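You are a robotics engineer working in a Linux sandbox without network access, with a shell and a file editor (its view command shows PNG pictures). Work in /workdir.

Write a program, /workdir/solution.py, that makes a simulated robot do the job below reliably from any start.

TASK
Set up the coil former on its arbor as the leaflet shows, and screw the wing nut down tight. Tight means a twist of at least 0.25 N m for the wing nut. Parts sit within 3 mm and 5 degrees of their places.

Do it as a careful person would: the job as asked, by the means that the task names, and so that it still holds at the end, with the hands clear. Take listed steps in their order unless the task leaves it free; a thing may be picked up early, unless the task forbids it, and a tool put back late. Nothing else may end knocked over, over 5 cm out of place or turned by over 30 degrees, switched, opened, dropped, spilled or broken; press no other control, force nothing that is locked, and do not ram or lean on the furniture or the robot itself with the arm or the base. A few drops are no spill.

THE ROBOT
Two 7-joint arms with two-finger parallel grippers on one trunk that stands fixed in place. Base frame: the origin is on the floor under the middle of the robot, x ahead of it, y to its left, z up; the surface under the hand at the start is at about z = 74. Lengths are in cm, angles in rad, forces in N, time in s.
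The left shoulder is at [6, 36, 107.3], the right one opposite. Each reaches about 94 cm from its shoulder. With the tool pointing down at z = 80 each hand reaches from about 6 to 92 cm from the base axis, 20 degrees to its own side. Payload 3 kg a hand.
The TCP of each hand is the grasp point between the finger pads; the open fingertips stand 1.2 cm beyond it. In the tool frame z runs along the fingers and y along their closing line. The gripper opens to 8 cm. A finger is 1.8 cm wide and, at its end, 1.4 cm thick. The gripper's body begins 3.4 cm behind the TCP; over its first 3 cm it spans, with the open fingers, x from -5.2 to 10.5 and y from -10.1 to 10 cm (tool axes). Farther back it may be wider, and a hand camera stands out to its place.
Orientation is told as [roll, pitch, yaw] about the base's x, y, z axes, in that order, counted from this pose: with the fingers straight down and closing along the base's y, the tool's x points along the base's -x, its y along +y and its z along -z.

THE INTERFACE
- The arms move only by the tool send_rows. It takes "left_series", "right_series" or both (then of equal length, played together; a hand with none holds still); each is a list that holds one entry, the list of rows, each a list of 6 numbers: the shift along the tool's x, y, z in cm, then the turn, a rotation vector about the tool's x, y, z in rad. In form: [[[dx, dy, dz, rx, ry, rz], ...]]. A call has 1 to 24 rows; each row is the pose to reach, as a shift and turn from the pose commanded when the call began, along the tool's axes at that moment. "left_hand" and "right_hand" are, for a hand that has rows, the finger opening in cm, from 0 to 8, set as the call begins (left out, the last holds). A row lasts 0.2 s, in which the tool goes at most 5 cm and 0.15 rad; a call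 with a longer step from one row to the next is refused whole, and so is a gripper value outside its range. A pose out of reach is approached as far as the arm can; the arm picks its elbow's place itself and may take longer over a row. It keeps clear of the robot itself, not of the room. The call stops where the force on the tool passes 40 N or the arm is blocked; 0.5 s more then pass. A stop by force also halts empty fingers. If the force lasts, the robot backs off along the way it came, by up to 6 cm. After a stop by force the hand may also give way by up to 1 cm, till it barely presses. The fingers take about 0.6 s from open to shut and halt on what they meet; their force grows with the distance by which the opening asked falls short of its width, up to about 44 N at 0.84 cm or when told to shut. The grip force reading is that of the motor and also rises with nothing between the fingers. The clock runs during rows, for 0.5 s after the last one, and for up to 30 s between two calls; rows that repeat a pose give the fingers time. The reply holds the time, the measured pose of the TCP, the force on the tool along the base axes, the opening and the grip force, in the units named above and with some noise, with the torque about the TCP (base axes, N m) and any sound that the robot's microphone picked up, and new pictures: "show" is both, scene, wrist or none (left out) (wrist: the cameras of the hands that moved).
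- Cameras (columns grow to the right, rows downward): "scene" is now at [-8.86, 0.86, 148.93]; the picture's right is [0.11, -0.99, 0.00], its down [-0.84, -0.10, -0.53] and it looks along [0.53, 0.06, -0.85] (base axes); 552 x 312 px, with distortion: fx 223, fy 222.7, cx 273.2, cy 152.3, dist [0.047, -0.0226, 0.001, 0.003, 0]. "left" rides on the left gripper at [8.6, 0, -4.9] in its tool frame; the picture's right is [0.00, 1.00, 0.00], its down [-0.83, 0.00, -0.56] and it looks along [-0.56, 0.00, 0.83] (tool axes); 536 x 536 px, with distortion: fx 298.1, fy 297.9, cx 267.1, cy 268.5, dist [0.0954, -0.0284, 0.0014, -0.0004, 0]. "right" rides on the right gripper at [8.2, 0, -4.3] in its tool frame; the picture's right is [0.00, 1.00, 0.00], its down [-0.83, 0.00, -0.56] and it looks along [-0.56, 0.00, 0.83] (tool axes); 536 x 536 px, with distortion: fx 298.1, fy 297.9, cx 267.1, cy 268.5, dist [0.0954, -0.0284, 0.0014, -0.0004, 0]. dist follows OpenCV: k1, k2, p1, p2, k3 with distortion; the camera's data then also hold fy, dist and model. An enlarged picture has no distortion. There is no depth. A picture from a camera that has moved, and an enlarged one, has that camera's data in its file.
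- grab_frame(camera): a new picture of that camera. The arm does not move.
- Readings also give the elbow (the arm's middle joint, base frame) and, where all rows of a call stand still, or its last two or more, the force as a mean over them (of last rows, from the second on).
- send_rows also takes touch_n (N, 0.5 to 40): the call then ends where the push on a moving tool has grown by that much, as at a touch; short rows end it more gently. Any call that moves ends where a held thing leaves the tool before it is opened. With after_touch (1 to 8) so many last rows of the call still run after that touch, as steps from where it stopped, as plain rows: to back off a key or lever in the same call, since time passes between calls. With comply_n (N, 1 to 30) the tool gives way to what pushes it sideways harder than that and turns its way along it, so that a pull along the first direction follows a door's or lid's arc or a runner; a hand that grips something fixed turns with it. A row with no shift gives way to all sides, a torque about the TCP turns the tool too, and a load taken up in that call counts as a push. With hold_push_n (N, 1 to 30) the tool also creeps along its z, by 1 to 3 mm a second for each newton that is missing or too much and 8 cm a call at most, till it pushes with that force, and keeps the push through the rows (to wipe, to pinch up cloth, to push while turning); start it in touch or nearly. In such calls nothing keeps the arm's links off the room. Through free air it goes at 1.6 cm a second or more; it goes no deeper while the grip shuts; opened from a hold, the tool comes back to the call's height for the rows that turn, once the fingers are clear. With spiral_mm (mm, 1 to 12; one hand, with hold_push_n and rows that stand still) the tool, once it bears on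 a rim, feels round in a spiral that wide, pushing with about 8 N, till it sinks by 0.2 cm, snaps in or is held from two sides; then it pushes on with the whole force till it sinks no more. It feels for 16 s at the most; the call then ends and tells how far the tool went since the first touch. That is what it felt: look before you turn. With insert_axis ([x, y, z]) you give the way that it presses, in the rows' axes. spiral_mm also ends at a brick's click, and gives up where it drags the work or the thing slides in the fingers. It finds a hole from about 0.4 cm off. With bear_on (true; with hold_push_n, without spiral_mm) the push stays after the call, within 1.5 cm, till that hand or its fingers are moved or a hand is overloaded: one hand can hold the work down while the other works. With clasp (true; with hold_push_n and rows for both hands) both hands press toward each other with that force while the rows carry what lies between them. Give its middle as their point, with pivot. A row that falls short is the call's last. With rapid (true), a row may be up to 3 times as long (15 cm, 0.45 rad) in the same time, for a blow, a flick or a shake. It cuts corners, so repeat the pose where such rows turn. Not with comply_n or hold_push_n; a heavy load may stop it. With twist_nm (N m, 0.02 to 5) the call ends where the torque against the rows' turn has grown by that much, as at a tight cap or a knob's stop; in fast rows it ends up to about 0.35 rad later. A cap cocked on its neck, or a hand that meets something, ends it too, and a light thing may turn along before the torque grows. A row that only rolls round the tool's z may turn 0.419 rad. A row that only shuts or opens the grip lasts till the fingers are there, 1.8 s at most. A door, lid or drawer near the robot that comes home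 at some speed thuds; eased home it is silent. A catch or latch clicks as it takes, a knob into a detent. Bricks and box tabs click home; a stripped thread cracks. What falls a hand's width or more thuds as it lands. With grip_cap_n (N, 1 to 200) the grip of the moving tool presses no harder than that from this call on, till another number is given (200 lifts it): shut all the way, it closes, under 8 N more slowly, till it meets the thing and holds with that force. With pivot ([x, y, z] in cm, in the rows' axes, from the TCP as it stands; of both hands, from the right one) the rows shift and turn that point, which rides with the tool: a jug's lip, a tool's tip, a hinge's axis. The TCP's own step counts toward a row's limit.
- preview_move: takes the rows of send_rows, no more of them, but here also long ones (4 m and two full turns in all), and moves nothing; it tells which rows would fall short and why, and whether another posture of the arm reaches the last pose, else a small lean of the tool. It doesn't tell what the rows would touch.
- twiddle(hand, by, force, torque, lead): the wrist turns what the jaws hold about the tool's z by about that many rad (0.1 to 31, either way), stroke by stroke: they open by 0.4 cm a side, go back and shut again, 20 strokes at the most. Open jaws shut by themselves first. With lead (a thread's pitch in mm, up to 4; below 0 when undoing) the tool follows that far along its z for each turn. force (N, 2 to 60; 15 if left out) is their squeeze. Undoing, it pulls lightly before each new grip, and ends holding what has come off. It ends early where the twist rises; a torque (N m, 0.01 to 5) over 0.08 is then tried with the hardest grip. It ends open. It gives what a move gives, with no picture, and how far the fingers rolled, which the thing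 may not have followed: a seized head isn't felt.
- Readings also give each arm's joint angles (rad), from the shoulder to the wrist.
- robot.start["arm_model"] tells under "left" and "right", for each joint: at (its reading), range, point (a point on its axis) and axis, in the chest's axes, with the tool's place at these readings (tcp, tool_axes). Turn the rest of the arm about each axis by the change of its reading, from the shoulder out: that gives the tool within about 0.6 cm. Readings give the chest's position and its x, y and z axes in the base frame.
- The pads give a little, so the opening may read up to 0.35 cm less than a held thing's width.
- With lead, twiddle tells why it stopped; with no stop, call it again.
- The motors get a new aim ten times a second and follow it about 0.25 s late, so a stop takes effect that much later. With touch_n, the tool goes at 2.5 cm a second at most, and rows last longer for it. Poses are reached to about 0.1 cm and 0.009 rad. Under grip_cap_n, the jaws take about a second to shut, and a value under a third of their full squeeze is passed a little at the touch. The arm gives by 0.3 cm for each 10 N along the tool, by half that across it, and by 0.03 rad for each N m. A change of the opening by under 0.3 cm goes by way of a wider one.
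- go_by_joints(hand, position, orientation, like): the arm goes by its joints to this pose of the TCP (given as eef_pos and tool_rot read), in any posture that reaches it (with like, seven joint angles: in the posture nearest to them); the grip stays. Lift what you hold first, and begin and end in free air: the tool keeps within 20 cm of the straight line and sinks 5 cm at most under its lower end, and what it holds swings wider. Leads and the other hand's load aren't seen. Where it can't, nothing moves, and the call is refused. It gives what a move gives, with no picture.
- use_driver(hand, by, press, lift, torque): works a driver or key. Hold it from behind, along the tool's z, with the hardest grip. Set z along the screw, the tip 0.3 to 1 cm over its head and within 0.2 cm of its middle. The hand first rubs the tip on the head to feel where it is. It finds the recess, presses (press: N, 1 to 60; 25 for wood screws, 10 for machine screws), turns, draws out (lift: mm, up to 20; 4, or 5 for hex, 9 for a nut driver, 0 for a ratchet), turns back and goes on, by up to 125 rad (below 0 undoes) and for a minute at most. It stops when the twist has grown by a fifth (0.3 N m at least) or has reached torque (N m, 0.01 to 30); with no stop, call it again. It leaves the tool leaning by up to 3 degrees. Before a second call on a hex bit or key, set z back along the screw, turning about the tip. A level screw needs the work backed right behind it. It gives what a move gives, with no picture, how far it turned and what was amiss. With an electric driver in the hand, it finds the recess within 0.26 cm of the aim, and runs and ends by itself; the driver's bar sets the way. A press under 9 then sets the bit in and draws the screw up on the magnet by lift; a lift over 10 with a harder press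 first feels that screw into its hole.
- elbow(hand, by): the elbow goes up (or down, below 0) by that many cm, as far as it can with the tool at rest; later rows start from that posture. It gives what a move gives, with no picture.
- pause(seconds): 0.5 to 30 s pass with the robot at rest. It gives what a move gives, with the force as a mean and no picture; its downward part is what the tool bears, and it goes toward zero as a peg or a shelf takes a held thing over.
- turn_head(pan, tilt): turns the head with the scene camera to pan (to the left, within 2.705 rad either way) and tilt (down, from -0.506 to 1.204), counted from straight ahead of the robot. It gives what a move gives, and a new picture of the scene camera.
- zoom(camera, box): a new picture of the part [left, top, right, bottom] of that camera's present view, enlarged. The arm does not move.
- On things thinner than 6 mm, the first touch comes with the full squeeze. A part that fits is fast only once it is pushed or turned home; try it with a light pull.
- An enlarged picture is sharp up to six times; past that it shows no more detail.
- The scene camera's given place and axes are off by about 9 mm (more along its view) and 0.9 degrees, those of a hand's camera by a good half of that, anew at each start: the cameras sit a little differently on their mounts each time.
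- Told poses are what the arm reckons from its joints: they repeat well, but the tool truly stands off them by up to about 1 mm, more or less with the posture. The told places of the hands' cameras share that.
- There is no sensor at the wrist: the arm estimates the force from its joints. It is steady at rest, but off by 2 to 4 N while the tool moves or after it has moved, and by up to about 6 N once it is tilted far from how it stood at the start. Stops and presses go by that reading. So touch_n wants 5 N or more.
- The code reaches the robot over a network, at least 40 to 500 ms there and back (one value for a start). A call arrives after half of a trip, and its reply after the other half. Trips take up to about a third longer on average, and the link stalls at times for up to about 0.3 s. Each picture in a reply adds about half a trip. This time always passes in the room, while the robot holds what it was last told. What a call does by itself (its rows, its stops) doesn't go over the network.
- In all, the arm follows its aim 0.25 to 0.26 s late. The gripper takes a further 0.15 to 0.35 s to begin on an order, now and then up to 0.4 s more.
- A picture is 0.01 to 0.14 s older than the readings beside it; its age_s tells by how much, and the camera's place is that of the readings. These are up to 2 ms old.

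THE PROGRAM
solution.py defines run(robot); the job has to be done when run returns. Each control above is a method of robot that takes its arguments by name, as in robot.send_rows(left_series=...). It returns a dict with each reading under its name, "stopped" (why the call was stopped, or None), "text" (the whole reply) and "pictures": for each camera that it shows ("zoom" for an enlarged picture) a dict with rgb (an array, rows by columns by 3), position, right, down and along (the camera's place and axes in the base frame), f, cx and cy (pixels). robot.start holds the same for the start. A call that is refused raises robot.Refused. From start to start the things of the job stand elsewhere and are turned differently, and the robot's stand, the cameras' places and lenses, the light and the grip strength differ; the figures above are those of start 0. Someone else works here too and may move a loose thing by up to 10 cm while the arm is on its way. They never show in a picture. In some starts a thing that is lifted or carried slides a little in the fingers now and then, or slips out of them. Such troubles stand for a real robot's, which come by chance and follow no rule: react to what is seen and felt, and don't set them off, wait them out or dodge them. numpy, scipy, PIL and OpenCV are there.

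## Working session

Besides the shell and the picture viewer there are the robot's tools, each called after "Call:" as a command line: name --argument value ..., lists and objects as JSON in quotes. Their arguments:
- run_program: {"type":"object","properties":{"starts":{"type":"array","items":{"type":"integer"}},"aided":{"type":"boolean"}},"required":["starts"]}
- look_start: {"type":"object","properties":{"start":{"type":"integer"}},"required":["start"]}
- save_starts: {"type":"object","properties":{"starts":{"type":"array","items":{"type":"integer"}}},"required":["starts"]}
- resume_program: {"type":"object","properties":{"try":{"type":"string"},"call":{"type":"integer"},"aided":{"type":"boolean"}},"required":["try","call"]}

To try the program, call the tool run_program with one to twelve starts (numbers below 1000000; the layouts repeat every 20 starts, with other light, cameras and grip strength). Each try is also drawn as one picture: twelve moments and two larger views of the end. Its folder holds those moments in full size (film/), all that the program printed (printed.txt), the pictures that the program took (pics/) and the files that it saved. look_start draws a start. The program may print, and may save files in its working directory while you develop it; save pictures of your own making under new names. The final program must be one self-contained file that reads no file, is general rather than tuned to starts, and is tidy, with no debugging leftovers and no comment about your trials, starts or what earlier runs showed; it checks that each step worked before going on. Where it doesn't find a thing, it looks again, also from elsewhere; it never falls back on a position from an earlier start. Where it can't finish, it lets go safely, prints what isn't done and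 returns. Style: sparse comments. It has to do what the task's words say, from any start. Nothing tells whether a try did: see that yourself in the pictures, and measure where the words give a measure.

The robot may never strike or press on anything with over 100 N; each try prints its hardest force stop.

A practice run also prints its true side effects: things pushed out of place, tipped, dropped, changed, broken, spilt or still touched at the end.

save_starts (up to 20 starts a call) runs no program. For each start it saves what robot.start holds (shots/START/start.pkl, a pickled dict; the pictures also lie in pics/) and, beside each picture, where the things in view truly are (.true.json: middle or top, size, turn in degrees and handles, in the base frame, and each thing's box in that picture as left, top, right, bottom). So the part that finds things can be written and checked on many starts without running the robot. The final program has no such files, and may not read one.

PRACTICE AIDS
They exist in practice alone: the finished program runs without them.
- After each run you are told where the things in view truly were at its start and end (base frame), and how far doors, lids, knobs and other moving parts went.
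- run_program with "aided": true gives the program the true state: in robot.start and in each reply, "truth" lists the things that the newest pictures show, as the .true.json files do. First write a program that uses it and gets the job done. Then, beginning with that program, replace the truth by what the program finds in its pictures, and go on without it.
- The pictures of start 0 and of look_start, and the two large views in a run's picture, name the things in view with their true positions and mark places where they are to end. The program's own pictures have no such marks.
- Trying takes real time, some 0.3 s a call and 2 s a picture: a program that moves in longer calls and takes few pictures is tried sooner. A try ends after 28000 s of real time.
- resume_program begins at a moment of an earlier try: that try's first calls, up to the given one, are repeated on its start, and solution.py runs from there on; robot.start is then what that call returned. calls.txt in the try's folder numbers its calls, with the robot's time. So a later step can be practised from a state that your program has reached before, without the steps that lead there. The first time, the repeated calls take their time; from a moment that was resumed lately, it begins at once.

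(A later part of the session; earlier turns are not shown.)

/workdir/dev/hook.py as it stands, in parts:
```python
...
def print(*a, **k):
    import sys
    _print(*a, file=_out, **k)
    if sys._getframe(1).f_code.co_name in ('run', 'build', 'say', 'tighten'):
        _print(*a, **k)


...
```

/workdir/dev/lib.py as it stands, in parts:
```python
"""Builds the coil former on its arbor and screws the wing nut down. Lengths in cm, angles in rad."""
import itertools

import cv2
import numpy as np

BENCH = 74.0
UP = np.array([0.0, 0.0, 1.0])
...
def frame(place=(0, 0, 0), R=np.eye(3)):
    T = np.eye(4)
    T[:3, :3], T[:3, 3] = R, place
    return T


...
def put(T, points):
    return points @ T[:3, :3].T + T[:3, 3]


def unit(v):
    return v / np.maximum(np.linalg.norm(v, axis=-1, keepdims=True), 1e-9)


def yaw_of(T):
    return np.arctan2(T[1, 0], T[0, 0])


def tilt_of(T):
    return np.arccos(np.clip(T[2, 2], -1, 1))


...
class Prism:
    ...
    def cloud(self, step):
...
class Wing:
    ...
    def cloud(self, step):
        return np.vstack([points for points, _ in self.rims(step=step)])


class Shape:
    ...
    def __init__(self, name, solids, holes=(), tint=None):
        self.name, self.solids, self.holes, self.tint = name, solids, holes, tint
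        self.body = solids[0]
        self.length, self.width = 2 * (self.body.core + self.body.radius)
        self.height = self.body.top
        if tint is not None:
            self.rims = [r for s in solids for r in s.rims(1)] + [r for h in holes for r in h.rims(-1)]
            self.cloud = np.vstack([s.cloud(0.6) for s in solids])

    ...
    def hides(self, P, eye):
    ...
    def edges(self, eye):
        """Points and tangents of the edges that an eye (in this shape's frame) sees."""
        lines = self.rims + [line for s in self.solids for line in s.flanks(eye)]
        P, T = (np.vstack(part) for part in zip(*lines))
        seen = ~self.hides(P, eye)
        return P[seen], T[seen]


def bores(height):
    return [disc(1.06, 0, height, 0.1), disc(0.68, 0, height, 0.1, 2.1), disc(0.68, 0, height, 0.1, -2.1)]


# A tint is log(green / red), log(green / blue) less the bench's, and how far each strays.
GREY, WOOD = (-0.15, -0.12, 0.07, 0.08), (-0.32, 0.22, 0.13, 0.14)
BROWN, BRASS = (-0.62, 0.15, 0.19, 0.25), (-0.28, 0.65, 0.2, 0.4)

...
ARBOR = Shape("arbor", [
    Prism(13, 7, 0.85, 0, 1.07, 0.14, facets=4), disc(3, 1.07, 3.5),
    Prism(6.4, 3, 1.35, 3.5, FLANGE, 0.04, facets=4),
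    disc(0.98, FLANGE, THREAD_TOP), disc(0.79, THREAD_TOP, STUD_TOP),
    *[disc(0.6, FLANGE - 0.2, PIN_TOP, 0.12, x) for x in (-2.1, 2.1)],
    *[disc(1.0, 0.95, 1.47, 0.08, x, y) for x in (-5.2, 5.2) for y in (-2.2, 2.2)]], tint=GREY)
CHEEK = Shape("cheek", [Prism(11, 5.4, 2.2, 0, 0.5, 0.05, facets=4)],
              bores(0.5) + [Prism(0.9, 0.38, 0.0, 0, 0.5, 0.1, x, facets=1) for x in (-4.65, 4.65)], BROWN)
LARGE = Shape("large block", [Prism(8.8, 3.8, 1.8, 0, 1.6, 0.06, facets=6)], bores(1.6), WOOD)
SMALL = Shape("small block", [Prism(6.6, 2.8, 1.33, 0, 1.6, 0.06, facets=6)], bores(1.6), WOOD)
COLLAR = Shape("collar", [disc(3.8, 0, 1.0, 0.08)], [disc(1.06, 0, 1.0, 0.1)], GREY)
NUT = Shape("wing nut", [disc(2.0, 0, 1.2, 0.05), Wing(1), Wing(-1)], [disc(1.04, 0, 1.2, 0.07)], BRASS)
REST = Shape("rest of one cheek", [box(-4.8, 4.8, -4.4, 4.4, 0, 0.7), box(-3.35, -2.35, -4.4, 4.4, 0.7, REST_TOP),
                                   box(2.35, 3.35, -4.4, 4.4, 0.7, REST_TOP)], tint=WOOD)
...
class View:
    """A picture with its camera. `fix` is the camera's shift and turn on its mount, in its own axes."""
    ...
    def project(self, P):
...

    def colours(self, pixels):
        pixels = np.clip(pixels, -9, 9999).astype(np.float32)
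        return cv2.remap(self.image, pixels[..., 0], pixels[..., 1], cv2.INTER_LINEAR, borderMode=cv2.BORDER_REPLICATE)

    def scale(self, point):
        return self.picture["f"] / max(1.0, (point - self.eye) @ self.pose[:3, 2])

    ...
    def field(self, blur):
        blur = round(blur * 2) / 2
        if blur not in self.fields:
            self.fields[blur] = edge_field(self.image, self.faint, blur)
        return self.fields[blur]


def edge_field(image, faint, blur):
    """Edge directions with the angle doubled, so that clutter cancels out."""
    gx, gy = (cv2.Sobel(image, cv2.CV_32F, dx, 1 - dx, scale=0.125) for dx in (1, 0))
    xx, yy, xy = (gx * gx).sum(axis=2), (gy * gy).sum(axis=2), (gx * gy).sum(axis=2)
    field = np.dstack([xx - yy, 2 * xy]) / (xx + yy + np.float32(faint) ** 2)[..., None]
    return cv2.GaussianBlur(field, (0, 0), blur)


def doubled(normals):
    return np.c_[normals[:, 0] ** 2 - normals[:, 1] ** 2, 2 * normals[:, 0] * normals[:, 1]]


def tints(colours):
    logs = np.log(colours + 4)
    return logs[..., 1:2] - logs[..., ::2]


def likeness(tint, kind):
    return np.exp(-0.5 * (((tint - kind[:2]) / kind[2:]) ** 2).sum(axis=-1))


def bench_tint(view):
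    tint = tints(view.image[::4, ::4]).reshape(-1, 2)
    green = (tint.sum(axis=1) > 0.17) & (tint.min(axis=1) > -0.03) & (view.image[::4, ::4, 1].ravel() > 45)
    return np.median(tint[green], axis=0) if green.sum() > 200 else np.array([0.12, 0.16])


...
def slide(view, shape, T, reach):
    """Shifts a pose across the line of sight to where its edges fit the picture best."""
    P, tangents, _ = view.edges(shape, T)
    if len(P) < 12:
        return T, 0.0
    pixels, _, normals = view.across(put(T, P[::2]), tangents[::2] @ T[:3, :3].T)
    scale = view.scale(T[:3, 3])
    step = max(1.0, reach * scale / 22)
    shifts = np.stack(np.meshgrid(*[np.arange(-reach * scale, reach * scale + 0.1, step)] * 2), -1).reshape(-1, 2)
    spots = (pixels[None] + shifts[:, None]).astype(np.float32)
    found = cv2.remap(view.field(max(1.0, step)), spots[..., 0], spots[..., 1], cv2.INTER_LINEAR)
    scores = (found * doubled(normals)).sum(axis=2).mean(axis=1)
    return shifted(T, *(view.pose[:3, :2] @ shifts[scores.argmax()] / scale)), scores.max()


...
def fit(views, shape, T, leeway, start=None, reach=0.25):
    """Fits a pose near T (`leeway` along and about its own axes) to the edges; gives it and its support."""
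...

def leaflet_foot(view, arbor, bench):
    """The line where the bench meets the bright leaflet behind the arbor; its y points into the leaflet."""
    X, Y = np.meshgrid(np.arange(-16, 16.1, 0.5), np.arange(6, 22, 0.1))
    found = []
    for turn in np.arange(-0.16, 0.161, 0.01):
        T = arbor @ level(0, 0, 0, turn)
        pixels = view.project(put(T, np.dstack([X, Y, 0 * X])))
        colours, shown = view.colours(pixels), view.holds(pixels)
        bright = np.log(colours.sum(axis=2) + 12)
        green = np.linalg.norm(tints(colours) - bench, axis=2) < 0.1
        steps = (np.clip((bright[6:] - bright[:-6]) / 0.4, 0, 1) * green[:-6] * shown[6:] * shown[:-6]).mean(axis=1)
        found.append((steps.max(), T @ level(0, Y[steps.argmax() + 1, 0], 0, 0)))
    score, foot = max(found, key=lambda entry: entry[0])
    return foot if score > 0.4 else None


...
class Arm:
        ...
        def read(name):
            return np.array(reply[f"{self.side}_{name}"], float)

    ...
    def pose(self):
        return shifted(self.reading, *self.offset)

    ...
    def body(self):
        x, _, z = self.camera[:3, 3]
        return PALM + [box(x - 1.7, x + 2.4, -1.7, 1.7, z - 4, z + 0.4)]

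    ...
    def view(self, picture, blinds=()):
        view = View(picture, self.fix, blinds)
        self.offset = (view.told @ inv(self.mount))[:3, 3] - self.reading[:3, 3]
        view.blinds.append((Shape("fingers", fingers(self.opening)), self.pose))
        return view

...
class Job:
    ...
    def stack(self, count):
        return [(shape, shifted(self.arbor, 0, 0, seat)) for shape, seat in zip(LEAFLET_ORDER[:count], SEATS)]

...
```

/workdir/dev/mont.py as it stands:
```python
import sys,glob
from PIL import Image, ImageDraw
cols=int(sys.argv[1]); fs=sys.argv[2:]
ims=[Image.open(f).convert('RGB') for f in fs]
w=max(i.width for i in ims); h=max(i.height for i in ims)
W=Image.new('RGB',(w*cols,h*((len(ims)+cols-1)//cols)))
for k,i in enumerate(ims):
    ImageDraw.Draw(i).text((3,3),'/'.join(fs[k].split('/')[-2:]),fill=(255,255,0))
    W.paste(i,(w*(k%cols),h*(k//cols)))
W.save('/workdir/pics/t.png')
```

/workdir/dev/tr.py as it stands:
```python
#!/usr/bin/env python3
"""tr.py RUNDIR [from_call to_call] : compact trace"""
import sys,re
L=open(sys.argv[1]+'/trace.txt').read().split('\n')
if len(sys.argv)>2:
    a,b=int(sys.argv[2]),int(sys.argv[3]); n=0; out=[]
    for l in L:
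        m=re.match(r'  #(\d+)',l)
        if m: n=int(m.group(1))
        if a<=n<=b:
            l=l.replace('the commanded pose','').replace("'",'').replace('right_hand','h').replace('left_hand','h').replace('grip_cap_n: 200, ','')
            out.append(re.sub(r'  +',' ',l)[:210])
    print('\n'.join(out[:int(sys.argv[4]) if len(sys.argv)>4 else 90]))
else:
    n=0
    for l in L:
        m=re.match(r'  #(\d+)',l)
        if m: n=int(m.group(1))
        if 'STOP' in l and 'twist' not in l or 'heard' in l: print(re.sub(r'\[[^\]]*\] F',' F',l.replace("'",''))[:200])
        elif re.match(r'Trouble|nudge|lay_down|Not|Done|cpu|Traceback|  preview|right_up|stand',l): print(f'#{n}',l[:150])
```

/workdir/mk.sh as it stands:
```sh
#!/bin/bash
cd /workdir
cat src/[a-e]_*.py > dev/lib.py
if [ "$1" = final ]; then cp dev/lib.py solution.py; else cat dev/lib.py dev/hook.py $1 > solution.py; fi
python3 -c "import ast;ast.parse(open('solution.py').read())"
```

View /workdir/runs/020_start0/film.png

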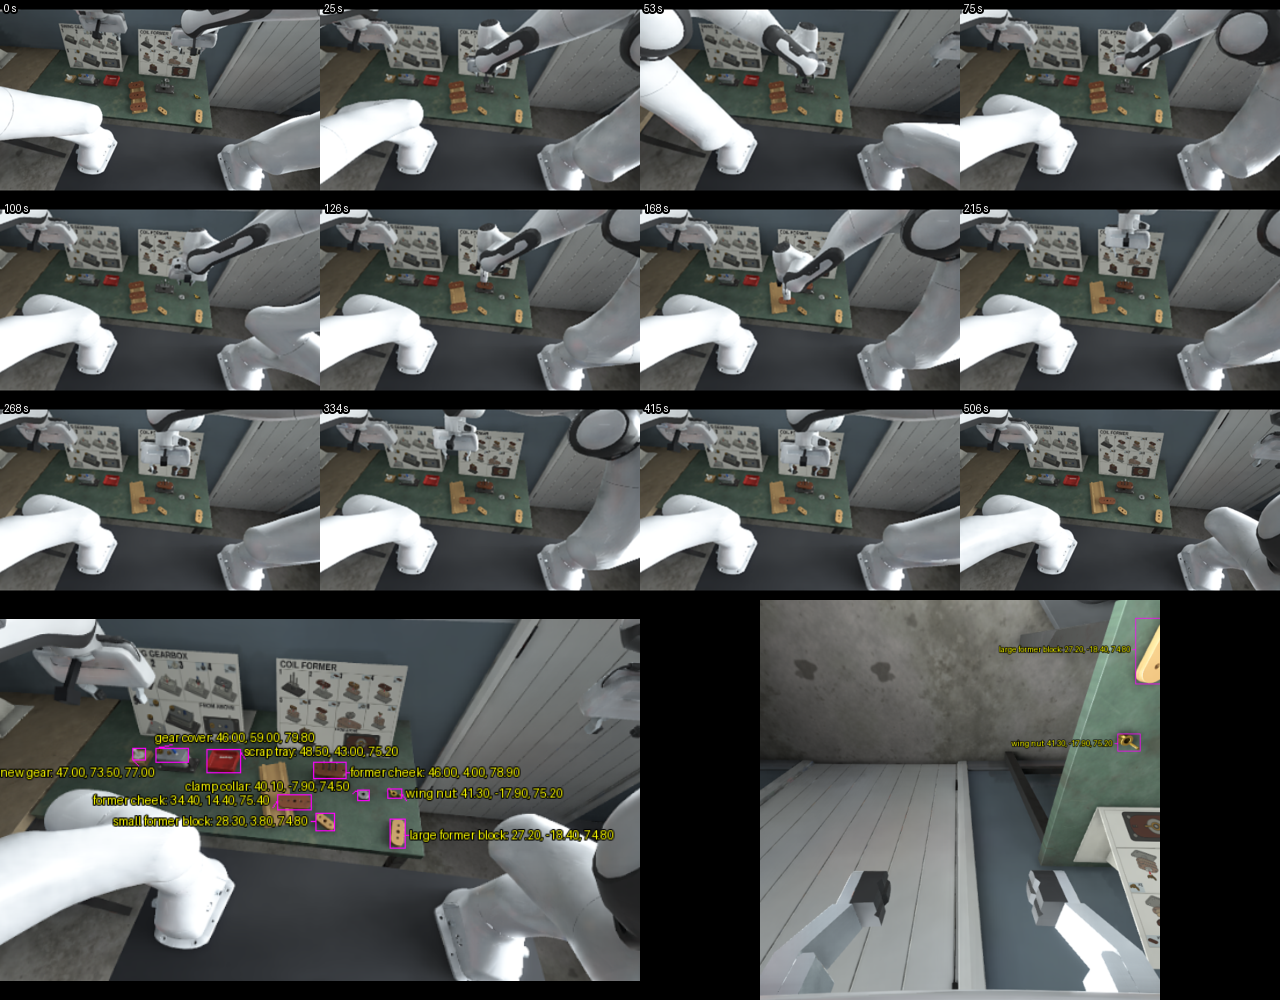

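```bash
cd /workdir && python3 dev/tr.py runs/020_start9 160 170 30; ls runs/020_start7 | grep wing | head -12 | tr '\n' ' '; python3 dev/tr.py runs/020_start7 203 224 30 | grep -E 'spot|stud'; python3 dev/mont.py 3 runs/020_start9/f04[3-6]_in_hand_wing.png $(ls runs/020_start7/f*spot_wing.png | sed -n '4,7p') runs/020_start0/f031_spot_cheek.png; ls runs/020_start7/pics | tail -4; cat runs/020_start7/pics/$(ls runs/020_start7/pics | grep json | tail -1) | head -c 700
```

```text
 #161 t249.3 r n17 {h: 6.36} -> [-8.8 7.78 15.54] [0.002, -0.004, 0.075] F[-0.9, 1.9, 0.5] Mz -0.13 w6.4 g0.1 
 #162 t250.6 r n4 -> [-8.64 7.93 8.39] [0.0, 0.0, 0.081] F[-1.0, 1.7, -0.5] Mz -0.04 w6.4 g0.0 
 f042_confirm_wing sup 0.79 [-8.43 7.9 0. ] yaw 2.449 tilt 0.00 moved [-0.14 -0.02 0. ] err [ 0.14 -0.19 -0.01] yaw 0.4 tt 0
 #164 t252.0 r n3 -> [-8.57 7.8 6.29] [0.0, 0.0, 0.081] F[-2.3, 2.1, 1.7] Mz 0.01 w6.4 g0.1 
 #165 t254.8 r n11 {touch_n: 9} -> [-8.57 7.87 1.38] [0.0, -0.002, 0.081] F[-0.4, 2.2, 2.6] Mz -0.09 w6.4 g0.1 
 f043_confirm_wing sup 0.74 [-8.4 7.95 0. ] yaw 2.460 tilt 0.00 moved [ 0. -0.06 0. ] err [ 0.19 -0.22 -0.01] yaw 1.1 tt 0
 #167 t256.9 r n4 {h: 0.0} -> [-8.57 7.86 1.37] [0.0, 0.0, 0.081] F[-0.4, 2.0, 2.3] Mz -0.08 w1.9 g38.2 
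start_nut
bring_over 
carry 
 #168 t262.3 r n23 -> [-3.7 3.33 13.6 ] [0.0, 0.002, 2.007] F[-2.4, 1.9, -0.2] Mz -0.05 w1.9 g38.1 
 #169 t265.6 r n14 -> [-0.12 -0.08 13.58] [-0.002, -0.004, -2.861] F[-0.1, 1.8, 0.7] Mz 0.05 w1.9 g37.8 
 f044_in_hand_wing sup 0.43 [-0.06 0.11 12.36] yaw -1.243 tilt 0.01 moved [-0.14 -0.04 0.12] err [ 0.29 -0.08 0.05] yaw -35.1 tt 1
 f045_in_hand_wing sup 0.38 [-1.11 0.29 12.59] yaw -1.378 tilt 0.11 moved [-0.6 -1.01 0.35] err [0.32 0.97 0.28] yaw -42.8 tt 1
Trouble: the wing nut does not sit in the fingers as it should
get_bearings
f016_spot_wing.png f044_spot_wing.png f055_spot_wing.png f060_confirm_wing.png f061_confirm_wing.png f062_on_stud_wing.png f063_spot_wing.png f064_spot_wing.png f065_spot_wing.png f066_spot_wing.png f067_spot_wing.png f068_spot_wing.png  f062_on_stud_wing sup 0.34 [0.08 0.04 9.75] yaw 0.009 tilt 0.06 moved [ 0.04 -0.08 -0.65] err [ 9.65 14.73 10.08] yaw 16.4 tt 124
 f063_spot_wing sup 0.31 [16.24 -9.72 -0. ] yaw -2.923 tilt 0.00 moved [ 0.13 -0.1 -0. ] err [-0.1 -1.48 0.33] yaw 28.4 tt 124
 f064_spot_wing sup 0.21 [-5.49 -1.55 -0. ] yaw 2.965 tilt 0.00 moved [ 0.24 -0.78 -0. ] err [ 8.1 20.24 0.33] yaw 5.8 tt 124
 f065_spot_wing sup 0.26 [-13.6 2.02 -0. ] yaw 2.150 tilt 0.00 moved [ 0.19 0.12 -0. ] err [11.68 28.35 0.33] yaw -40.9 tt 124
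 f066_spot_wing sup 0.31 [16.2 -9.69 -0. ] yaw -3.134 tilt 0.00 moved [ 0.24 -0.11 -0. ] err [-0.07 -1.45 0.33] yaw 16.3 tt 124
 f067_spot_wing sup 0.24 [-13.29 2.01 -0. ] yaw 2.549 tilt 0.00 moved [ 0.12 0.15 -0. ] err [11.67 28.03 0.33] yaw -18.0 tt 124
 f068_spot_wing sup 0.27 [13.22 -8.59 -0. ] yaw 2.149 tilt 0.00 moved [ 0.18 -0.41 -0. ] err [1.03 1.53 0.33] yaw -41.0 tt 124
 f069_spot_wing sup 0.00 [3.62 3.18 0. ] yaw 1.572 tilt 0.00 moved [0. 0. 0.] err [12.82 11.12 0.33] yaw -74.0 tt 124
 f070_spot_wing sup 0.25 [-4.87 2.15 0. ] yaw -2.405 tilt 0.00 moved [-0.3 0.22 0. ] err [11.8 19.61 0.33] yaw 58.1 tt 124
 f071_spot_wing sup 0.40 [ 4.82 -1.76 -0. ] yaw -2.750 tilt 0.00 moved [ 0.73 -0.66 -0. ] err [7.88 9.93 0.33] yaw 38.3 tt 124
 f072_spot_wing sup 0.31 [16.04 -9.7 -0. ] yaw -2.568 tilt 0.00 moved [-1.03 -0.38 -0. ] err [-0.08 -1.28 0.33] yaw 48.8 tt 124
 f073_spot_wing sup 0.34 [ 14.67 -10.2 0. ] yaw 2.970 tilt 0.00 moved [ 0.25 -0.06 0. ] err [-0.58 0.09 0.33] yaw 6.1 tt 124
 f074_spot_wing sup 0.25 [-13.58 2.03 -0. ] yaw 2.140 tilt 0.00 moved [ 0.16 -0.01 -0. ] err [11.69 28.33 0.33] yaw -41.5 tt 124
 f075_spot_wing sup 0.23 [-5.37 -2.91 0. ] yaw 2.562 tilt 0.00 moved [0.12 0.63 0. ] err [ 6.74 20.12 0.33] yaw -17.3 tt 124
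410_zoom.json
410_zoom.png
411_zoom.json
411_zoom.png
{"position": [31.23, -1.2, 115.97], "right": [0.0031, 1.0, 0.0022], "down": [0.9954, -0.0033, 0.0957], "along": [0.0957, 0.002, -0.9954], "f": 1582.8, "cx": -807.1, "cy": 1343.3, "age_s": 0.094}
```

View /workdir/pics/t.png

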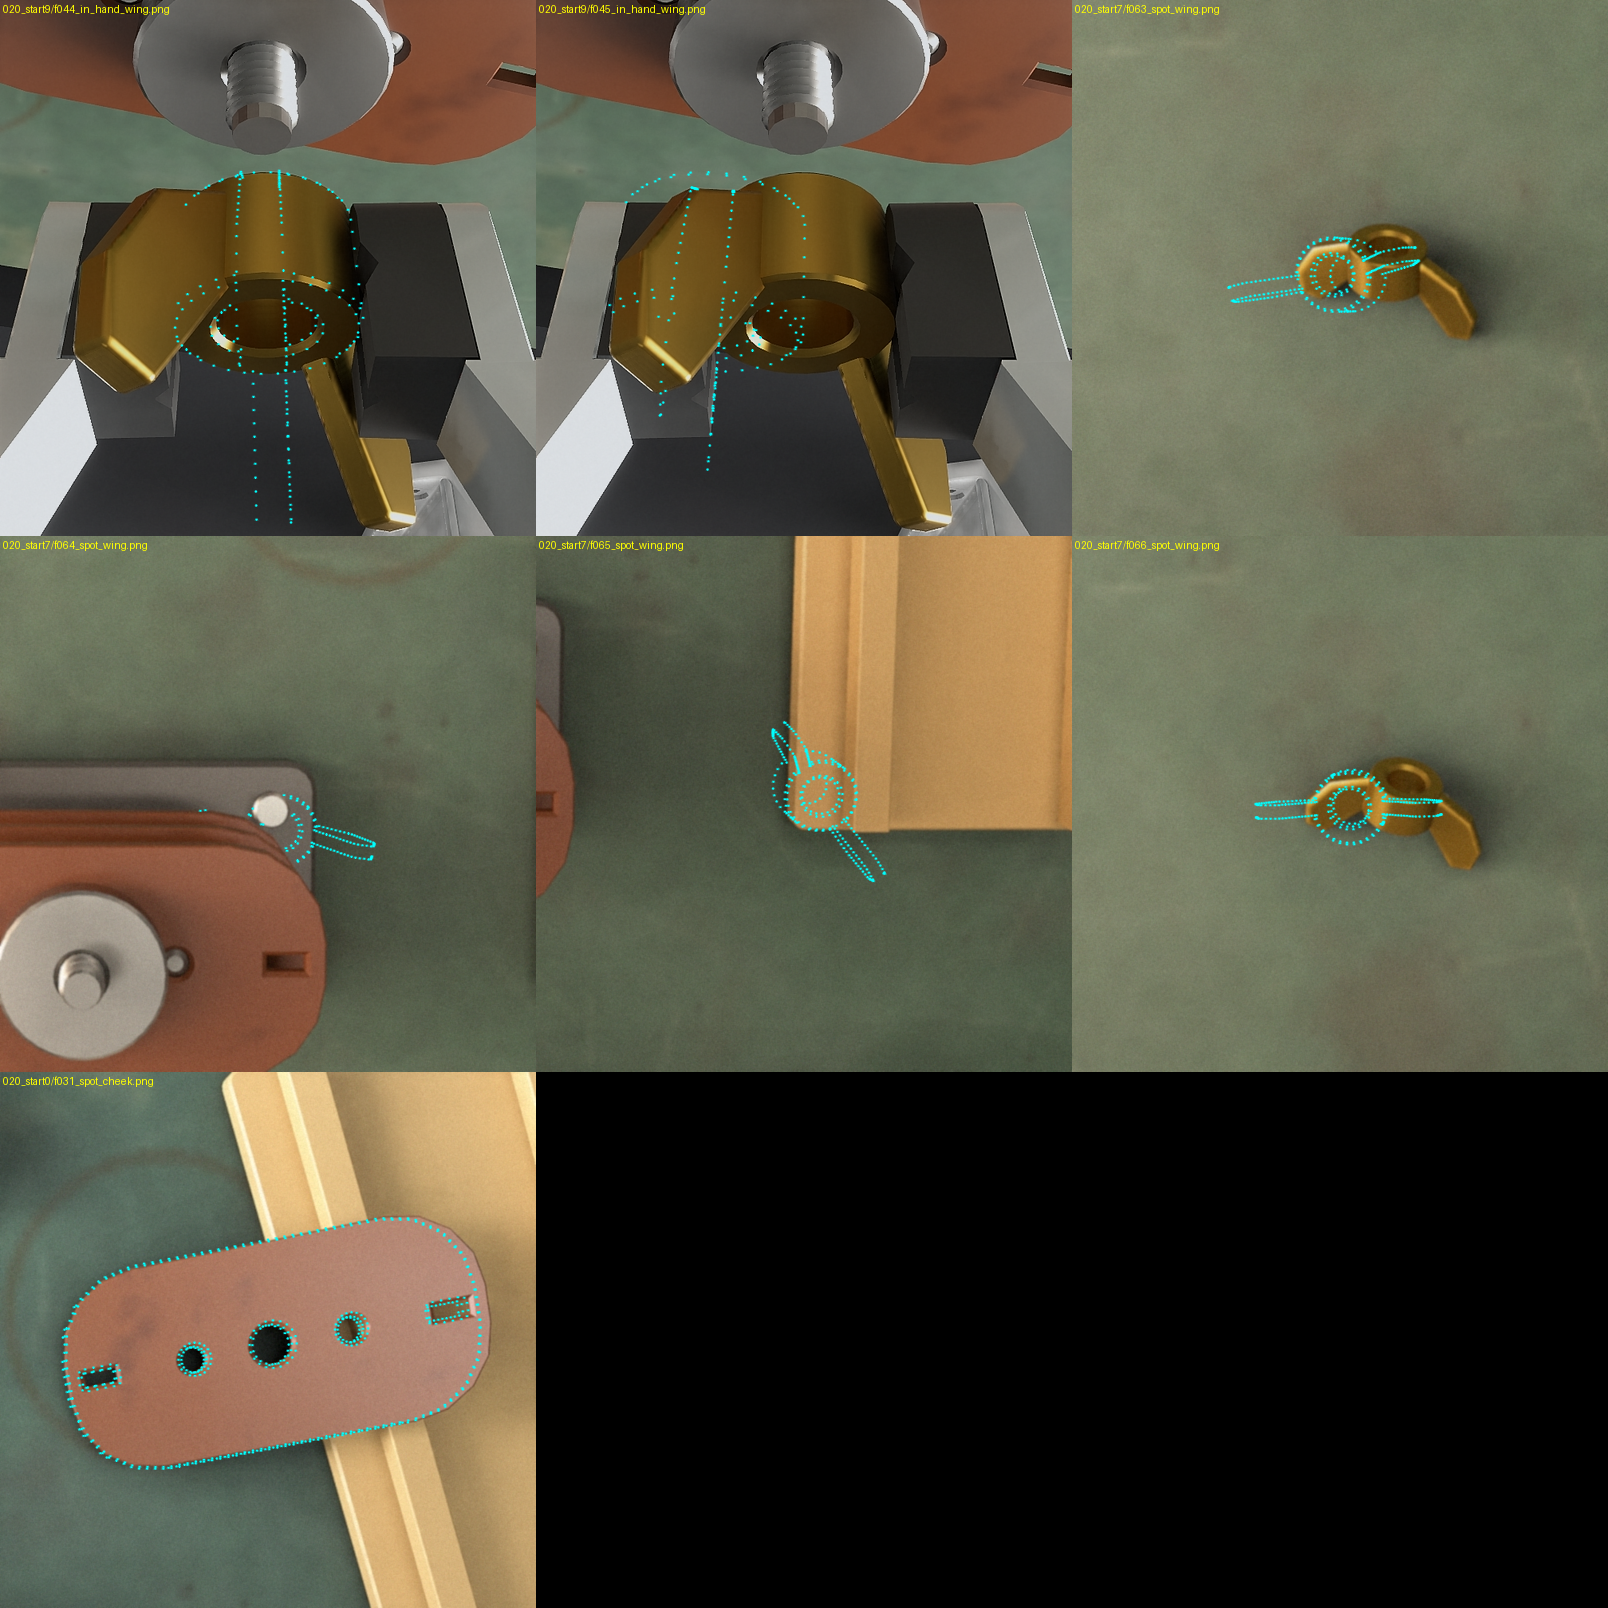

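```bash
cd /workdir && cp -r src src_v3 && python3 - <<'EOF'
import re
p='src/a_shapes.py'; s=open(p).read()
s=s.replace('''import itertools

import cv2
import numpy as np
''','''import functools
import heapq
import itertools

import cv2
import numpy as np
from scipy.spatial.transform import Rotation
''')
s=s.replace('''        seen = ~self.hides(P, eye)
        return P[seen], T[seen]
''','''        seen = ~self.hides(P, eye)
        return P[seen], T[seen]

    @functools.cached_property
    def sketch(self):
        """A few edge points about the middle, their tangents, and which of them show from each of many sides."""
        P, T = (np.vstack(part) for part in zip(*self.rims))
        P, T = (part[np.linspace(0, len(P) - 1, 150).astype(int)] for part in (P, T))
        sides = unit(np.array([way for way in itertools.product(range(-2, 3), repeat=3) if np.abs(way).max() == 2]))
        return P - self.middle, T, sides, np.array([~self.hides(P, self.middle + 25 * side) for side in sides])
''')
s=s.replace('''        self.height = self.body.top
''','''        self.height = self.body.top
        self.middle = self.height / 2 * UP
''')
open(p,'w').write(s)

p='src/b_vision.py'; s=open(p).read()
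s=s.replace('''    def colours(self, pixels):
        pixels = np.clip(pixels, -9, 9999).astype(np.float32)
        return cv2.remap(self.image, pixels[..., 0], pixels[..., 1], cv2.INTER_LINEAR, borderMode=cv2.BORDER_REPLICATE)
''','''    def colours(self, pixels):
        return sample(self.image, pixels, cv2.BORDER_REPLICATE)
''')
s=s.replace('''def edge_field(image, faint, blur):''','''def sample(image, pixels, border=cv2.BORDER_CONSTANT):
    pixels = np.clip(pixels, -9, 9999).astype(np.float32)
    return cv2.remap(np.float32(image), pixels[..., 0], pixels[..., 1], cv2.INTER_LINEAR, borderMode=border)


def edge_field(image, faint, blur):''')
s=s.replace('''    spots = (pixels[None] + shifts[:, None]).astype(np.float32)
    found = cv2.remap(view.field(max(1.0, step)), spots[..., 0], spots[..., 1], cv2.INTER_LINEAR)
''','''    found = sample(view.field(max(1.0, step)), pixels[None] + shifts[:, None])
''')
s=s.replace('''    return np.c_[normals[:, 0] ** 2 - normals[:, 1] ** 2, 2 * normals[:, 0] * normals[:, 1]]''',
'''    x, y = normals[..., 0], normals[..., 1]
    return np.stack([x * x - y * y, 2 * x * y], axis=-1)''')
s=s.replace('''def leaflet_foot(''','''def silhouette(view, shape, T, grown=0.15):
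    mask = np.zeros(view.image.shape[:2], np.uint8)
    for solid in shape.solids:
        pixels = np.clip(view.project(put(T, solid.cloud(0.6))), -5000, 5000)
        cv2.fillConvexPoly(mask, cv2.convexHull(pixels.round().astype(np.int32)), 1)
    return cv2.dilate(mask, np.ones((1 + 2 * round(grown * view.scale(T[:3, 3])),) * 2, np.uint8))


def unexplained(view, shape, bench):
    """How far each pixel has the shape's tint while none of the view's known things accounts for it."""
    tint = tints(view.image) - bench
    known = np.zeros(tint.shape[:2])
    for other, T in view.blinds:
        known = np.maximum(known, silhouette(view, other, T) * (likeness(tint, other.tint) if other.tint else 1))
    return np.clip(likeness(tint, shape.tint) - 1.3 * known, 0, 1)


class Evidence:
    """What one picture says about a part that may lie in any way."""

    def __init__(self, view, shape, near, bench):
        self.view, self.shape, self.scale = view, shape, view.scale(near)
        self.tinted = unexplained(view, shape, bench)
        known = np.zeros(self.tinted.shape, np.uint8)
        for other, T in view.blinds:
            for pixel in view.project(put(T, view.edges(other, T)[0])) if other.tint else ():
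                cv2.circle(known, tuple(int(v) for v in pixel), round(0.13 * self.scale), 1, -1)
        edges = edge_field(view.image, view.faint, 0.5) * (1 - known * (self.tinted < 0.5))[..., None]
        bare = np.exp(-0.5 * (np.linalg.norm(tints(view.image) - bench, axis=2) / 0.07) ** 2)
        self.layers = np.dstack([edges, self.tinted - bare]).astype(np.float32)
        self.blurred = None

    def blur(self, blur):
        self.blurred = cv2.GaussianBlur(self.layers, (0, 0), blur * self.scale)
        gain = 0.6 * blur * self.scale
        self.blurred[..., :2] *= gain / np.hypot(1, gain * np.linalg.norm(self.blurred[..., :2], axis=2))[..., None]

    def rate(self, places, turns):
        P, tangents, sides, shown = self.shape.sketch
        toward = np.einsum("nij,ni->nj", turns, self.view.eye - places)
        P, tangents = P @ turns.transpose(0, 2, 1), tangents @ turns.transpose(0, 2, 1)
        pixels = self.view.project(places[:, None] + P)
        ways = (self.view.project(places[:, None] + P + 0.1 * tangents) - pixels) / (0.1 * self.scale)
        lines = -(sample(self.blurred, pixels)[..., :2] * doubled(ways)).sum(axis=2) - 0.15
        inside = sample(self.blurred, self.view.project(places[:, None] + 0.8 * P[:, ::3]))[..., 2]
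        return 2 * (lines * shown[(toward @ sides.T).argmax(axis=1)]).mean(axis=1) + 0.4 * inside.mean(axis=1)


def hunt(views, shape, near, bench, chance):
    """Likely poses, the best first, of a part that lies somewhere over `near`, by pictures from several sides."""
    clues = [Evidence(view, shape, near, bench) for view in views]
    reach = 2 + shape.length / 4
    grid = chance.uniform((-reach, -reach, BENCH), (reach, reach, BENCH + 13), (30000, 3)) + near * (1, 1, 0)
    weights = np.prod([sample(cv2.GaussianBlur(clue.tinted, (0, 0), 0.25 * shape.width * clue.scale),
                              clue.view.project(grid[None]))[0] + 0.01 for clue in clues], axis=0, dtype=float) ** 1.5
    places = grid[chance.choice(len(grid), 6000, p=weights / weights.sum())]
    slight = Rotation.from_euler("xyz", chance.normal(0, (0.25, 0.25, 9), (3000, 3)))
    turns = np.vstack([slight.as_matrix(), Rotation.from_quat(chance.normal(size=(3000, 4))).as_matrix()])

    def rate(places, turns):
        lowest = places[:, 2] + (turns[:, 2] @ shape.sketch[0].T).min(axis=1)
        return sum(clue.rate(places, turns) for clue in clues) - np.maximum(BENCH - lowest, 0)

    size = 0.2 + shape.length / 36
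    for share, count in ((1, 60), (0.75, 48), (0.5, 32), (0.35, 20), (0.22, 10)):
        for clue in clues:
            clue.blur(share * size)
        scores = np.concatenate([rate(places[k:k + 1000], turns[k:k + 1000]) for k in range(0, len(places), 1000)])
        places, turns = (part[np.argsort(-scores)[:count]] for part in (places, turns))
        for _ in range(5):
            steps = chance.normal(0, share * size, (count, 24, 6)) * np.linspace(0, 1.5, 24)[:, None]
            twists = steps[..., 3:] / (0.4 * np.array([shape.width, shape.length, shape.length]) + 0.5)
            places = places[:, None] + steps[..., :3]
            turns = turns[:, None] @ Rotation.from_rotvec(twists.reshape(-1, 3)).as_matrix().reshape(count, 24, 3, 3)
            scores = rate(places.reshape(-1, 3), turns.reshape(-1, 3, 3)).reshape(count, 24)
            places, turns, scores = (part[np.arange(count), scores.argmax(axis=1)] for part in (places, turns, scores))
    return [frame(places[k] - turns[k] @ shape.middle, turns[k]) for k in np.argsort(-scores)]


def leaflet_foot(''')
open(p,'w').write(s)
EOF
./mk.sh && cat > dev/t_hunt0.py <<'EOF'
import sys,pickle,time; sys.path.insert(0,'dev')
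from lib import *
np.set_printoptions(precision=2,suppress=True)
S={s.name:s for s in (ARBOR,CHEEK,LARGE,SMALL,COLLAR,NUT,REST)}
def mk(e):
    v=View(e['picture']); v.pose=e['pose']; v.eye=v.pose[:3,3]
    v.blinds=[(S[n],B) for n,B,_ in e['blinds'] if n in S]
    return v
for run,names,shape in (('020_start7',['f063','f066','f072'],NUT),('020_start0',['f031','f045'],CHEEK)):
    L=pickle.load(open(f'runs/{run}/log.pkl','rb'))
    es=[e for e in L if e['name'][:4] in names]; del L
    views=[mk(e) for e in es]
    near=es[0]['S'][:3,3]+(0.5,-0.5,1)
    print([ (t['centre'],t['yaw'],t['tilt']) for t in es[0]['truth']])
    for seed in range(3):
        t=time.time()
        found=hunt(views,shape,near,bench_tint(views[0]),np.random.default_rng(seed)); t1=time.time()
        for T in found[:3]:
            F,sup=fit(views,shape,T,np.array([1,1,1,.3,.3,.3]))
            print(put(T,shape.middle),np.degrees(tilt_of(T)).round(),'->',put(F,UP*(1.2 if shape is NUT else .25)),np.degrees([yaw_of(F),tilt_of(F)]),round(sup,2))
        print('time',t1-t,time.time()-t1)
EOF
python3 dev/t_hunt0.py
```

```text
[([41.4, -15.9, 74.8], -106.0, 124)]
[ 40.98 -15.86  75.16] 123.0 -> [ 41.45 -16.09  74.64] [ 73.45 123.94] 0.62
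[ 40.99 -15.85  75.16] 123.0 -> [ 41.45 -16.09  74.64] [ 73.44 123.92] 0.62
[ 40.99 -15.83  75.2 ] 124.0 -> [ 41.45 -16.09  74.64] [ 73.44 123.95] 0.62
time 2.6064090728759766 0.3040344715118408
[ 40.99 -15.86  75.12] 123.0 -> [ 41.45 -16.09  74.63] [ 73.49 123.91] 0.62
[ 41.   -15.84  75.16] 124.0 -> [ 41.45 -16.09  74.63] [ 73.47 123.99] 0.62
[ 40.99 -15.83  75.2 ] 125.0 -> [ 41.45 -16.09  74.64] [ 73.38 124.11] 0.62
time 2.5566060543060303 0.2945828437805176
[ 40.98 -15.85  75.16] 124.0 -> [ 41.45 -16.09  74.64] [ 73.46 123.93] 0.62
[ 41.   -15.88  75.1 ] 123.0 -> [ 41.45 -16.09  74.63] [-106.42  123.87] 0.62
[ 40.98 -15.85  75.18] 124.0 -> [ 41.45 -16.09  74.64] [-106.55  123.93] 0.62
time 2.643718957901001 0.3005495071411133
[([34.4, 14.4, 75.4], -79.0, 13), ([46.0, 4.0, 78.4], -90.0, 0), ([46.0, 4.0, 78.9], -90.0, 0)]
[34.42  9.63 87.19] 32.0 -> [34.45  9.56 87.46] [113.5   32.82] 0.18
[35.07  8.8  86.2 ] 37.0 -> [35.12  8.76 86.2 ] [-32.19  37.4 ] 0.4
[32.56  7.79 86.46] 31.0 -> [32.46  8.   85.38] [-1.56 30.15] 0.24
time 1.4769275188446045 0.18948721885681152
[36.81  8.54 85.57] 129.0 -> [36.83  8.56 85.59] [ 45.68 129.7 ] 0.18
[34.25  7.01 86.94] 36.0 -> [34.29  7.06 86.88] [-168.43   35.71] 0.32
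[35.73 10.16 86.81] 32.0 -> [35.72 10.13 86.84] [93.29 32.97] 0.36
time 1.423588514328003 0.17354297637939453
[35.95  9.25 85.35] 136.0 -> [35.97  9.35 84.56] [102.03 137.46] 0.26
[35.16  9.34 85.12] 43.0 -> [35.15  9.35 85.16] [-69.26  42.83] 0.26
[35.03  7.96 84.4 ] 123.0 -> [35.05  7.94 84.37] [-82.91 124.05] 0.22
time 1.4478991031646729 0.1683487892150879
```

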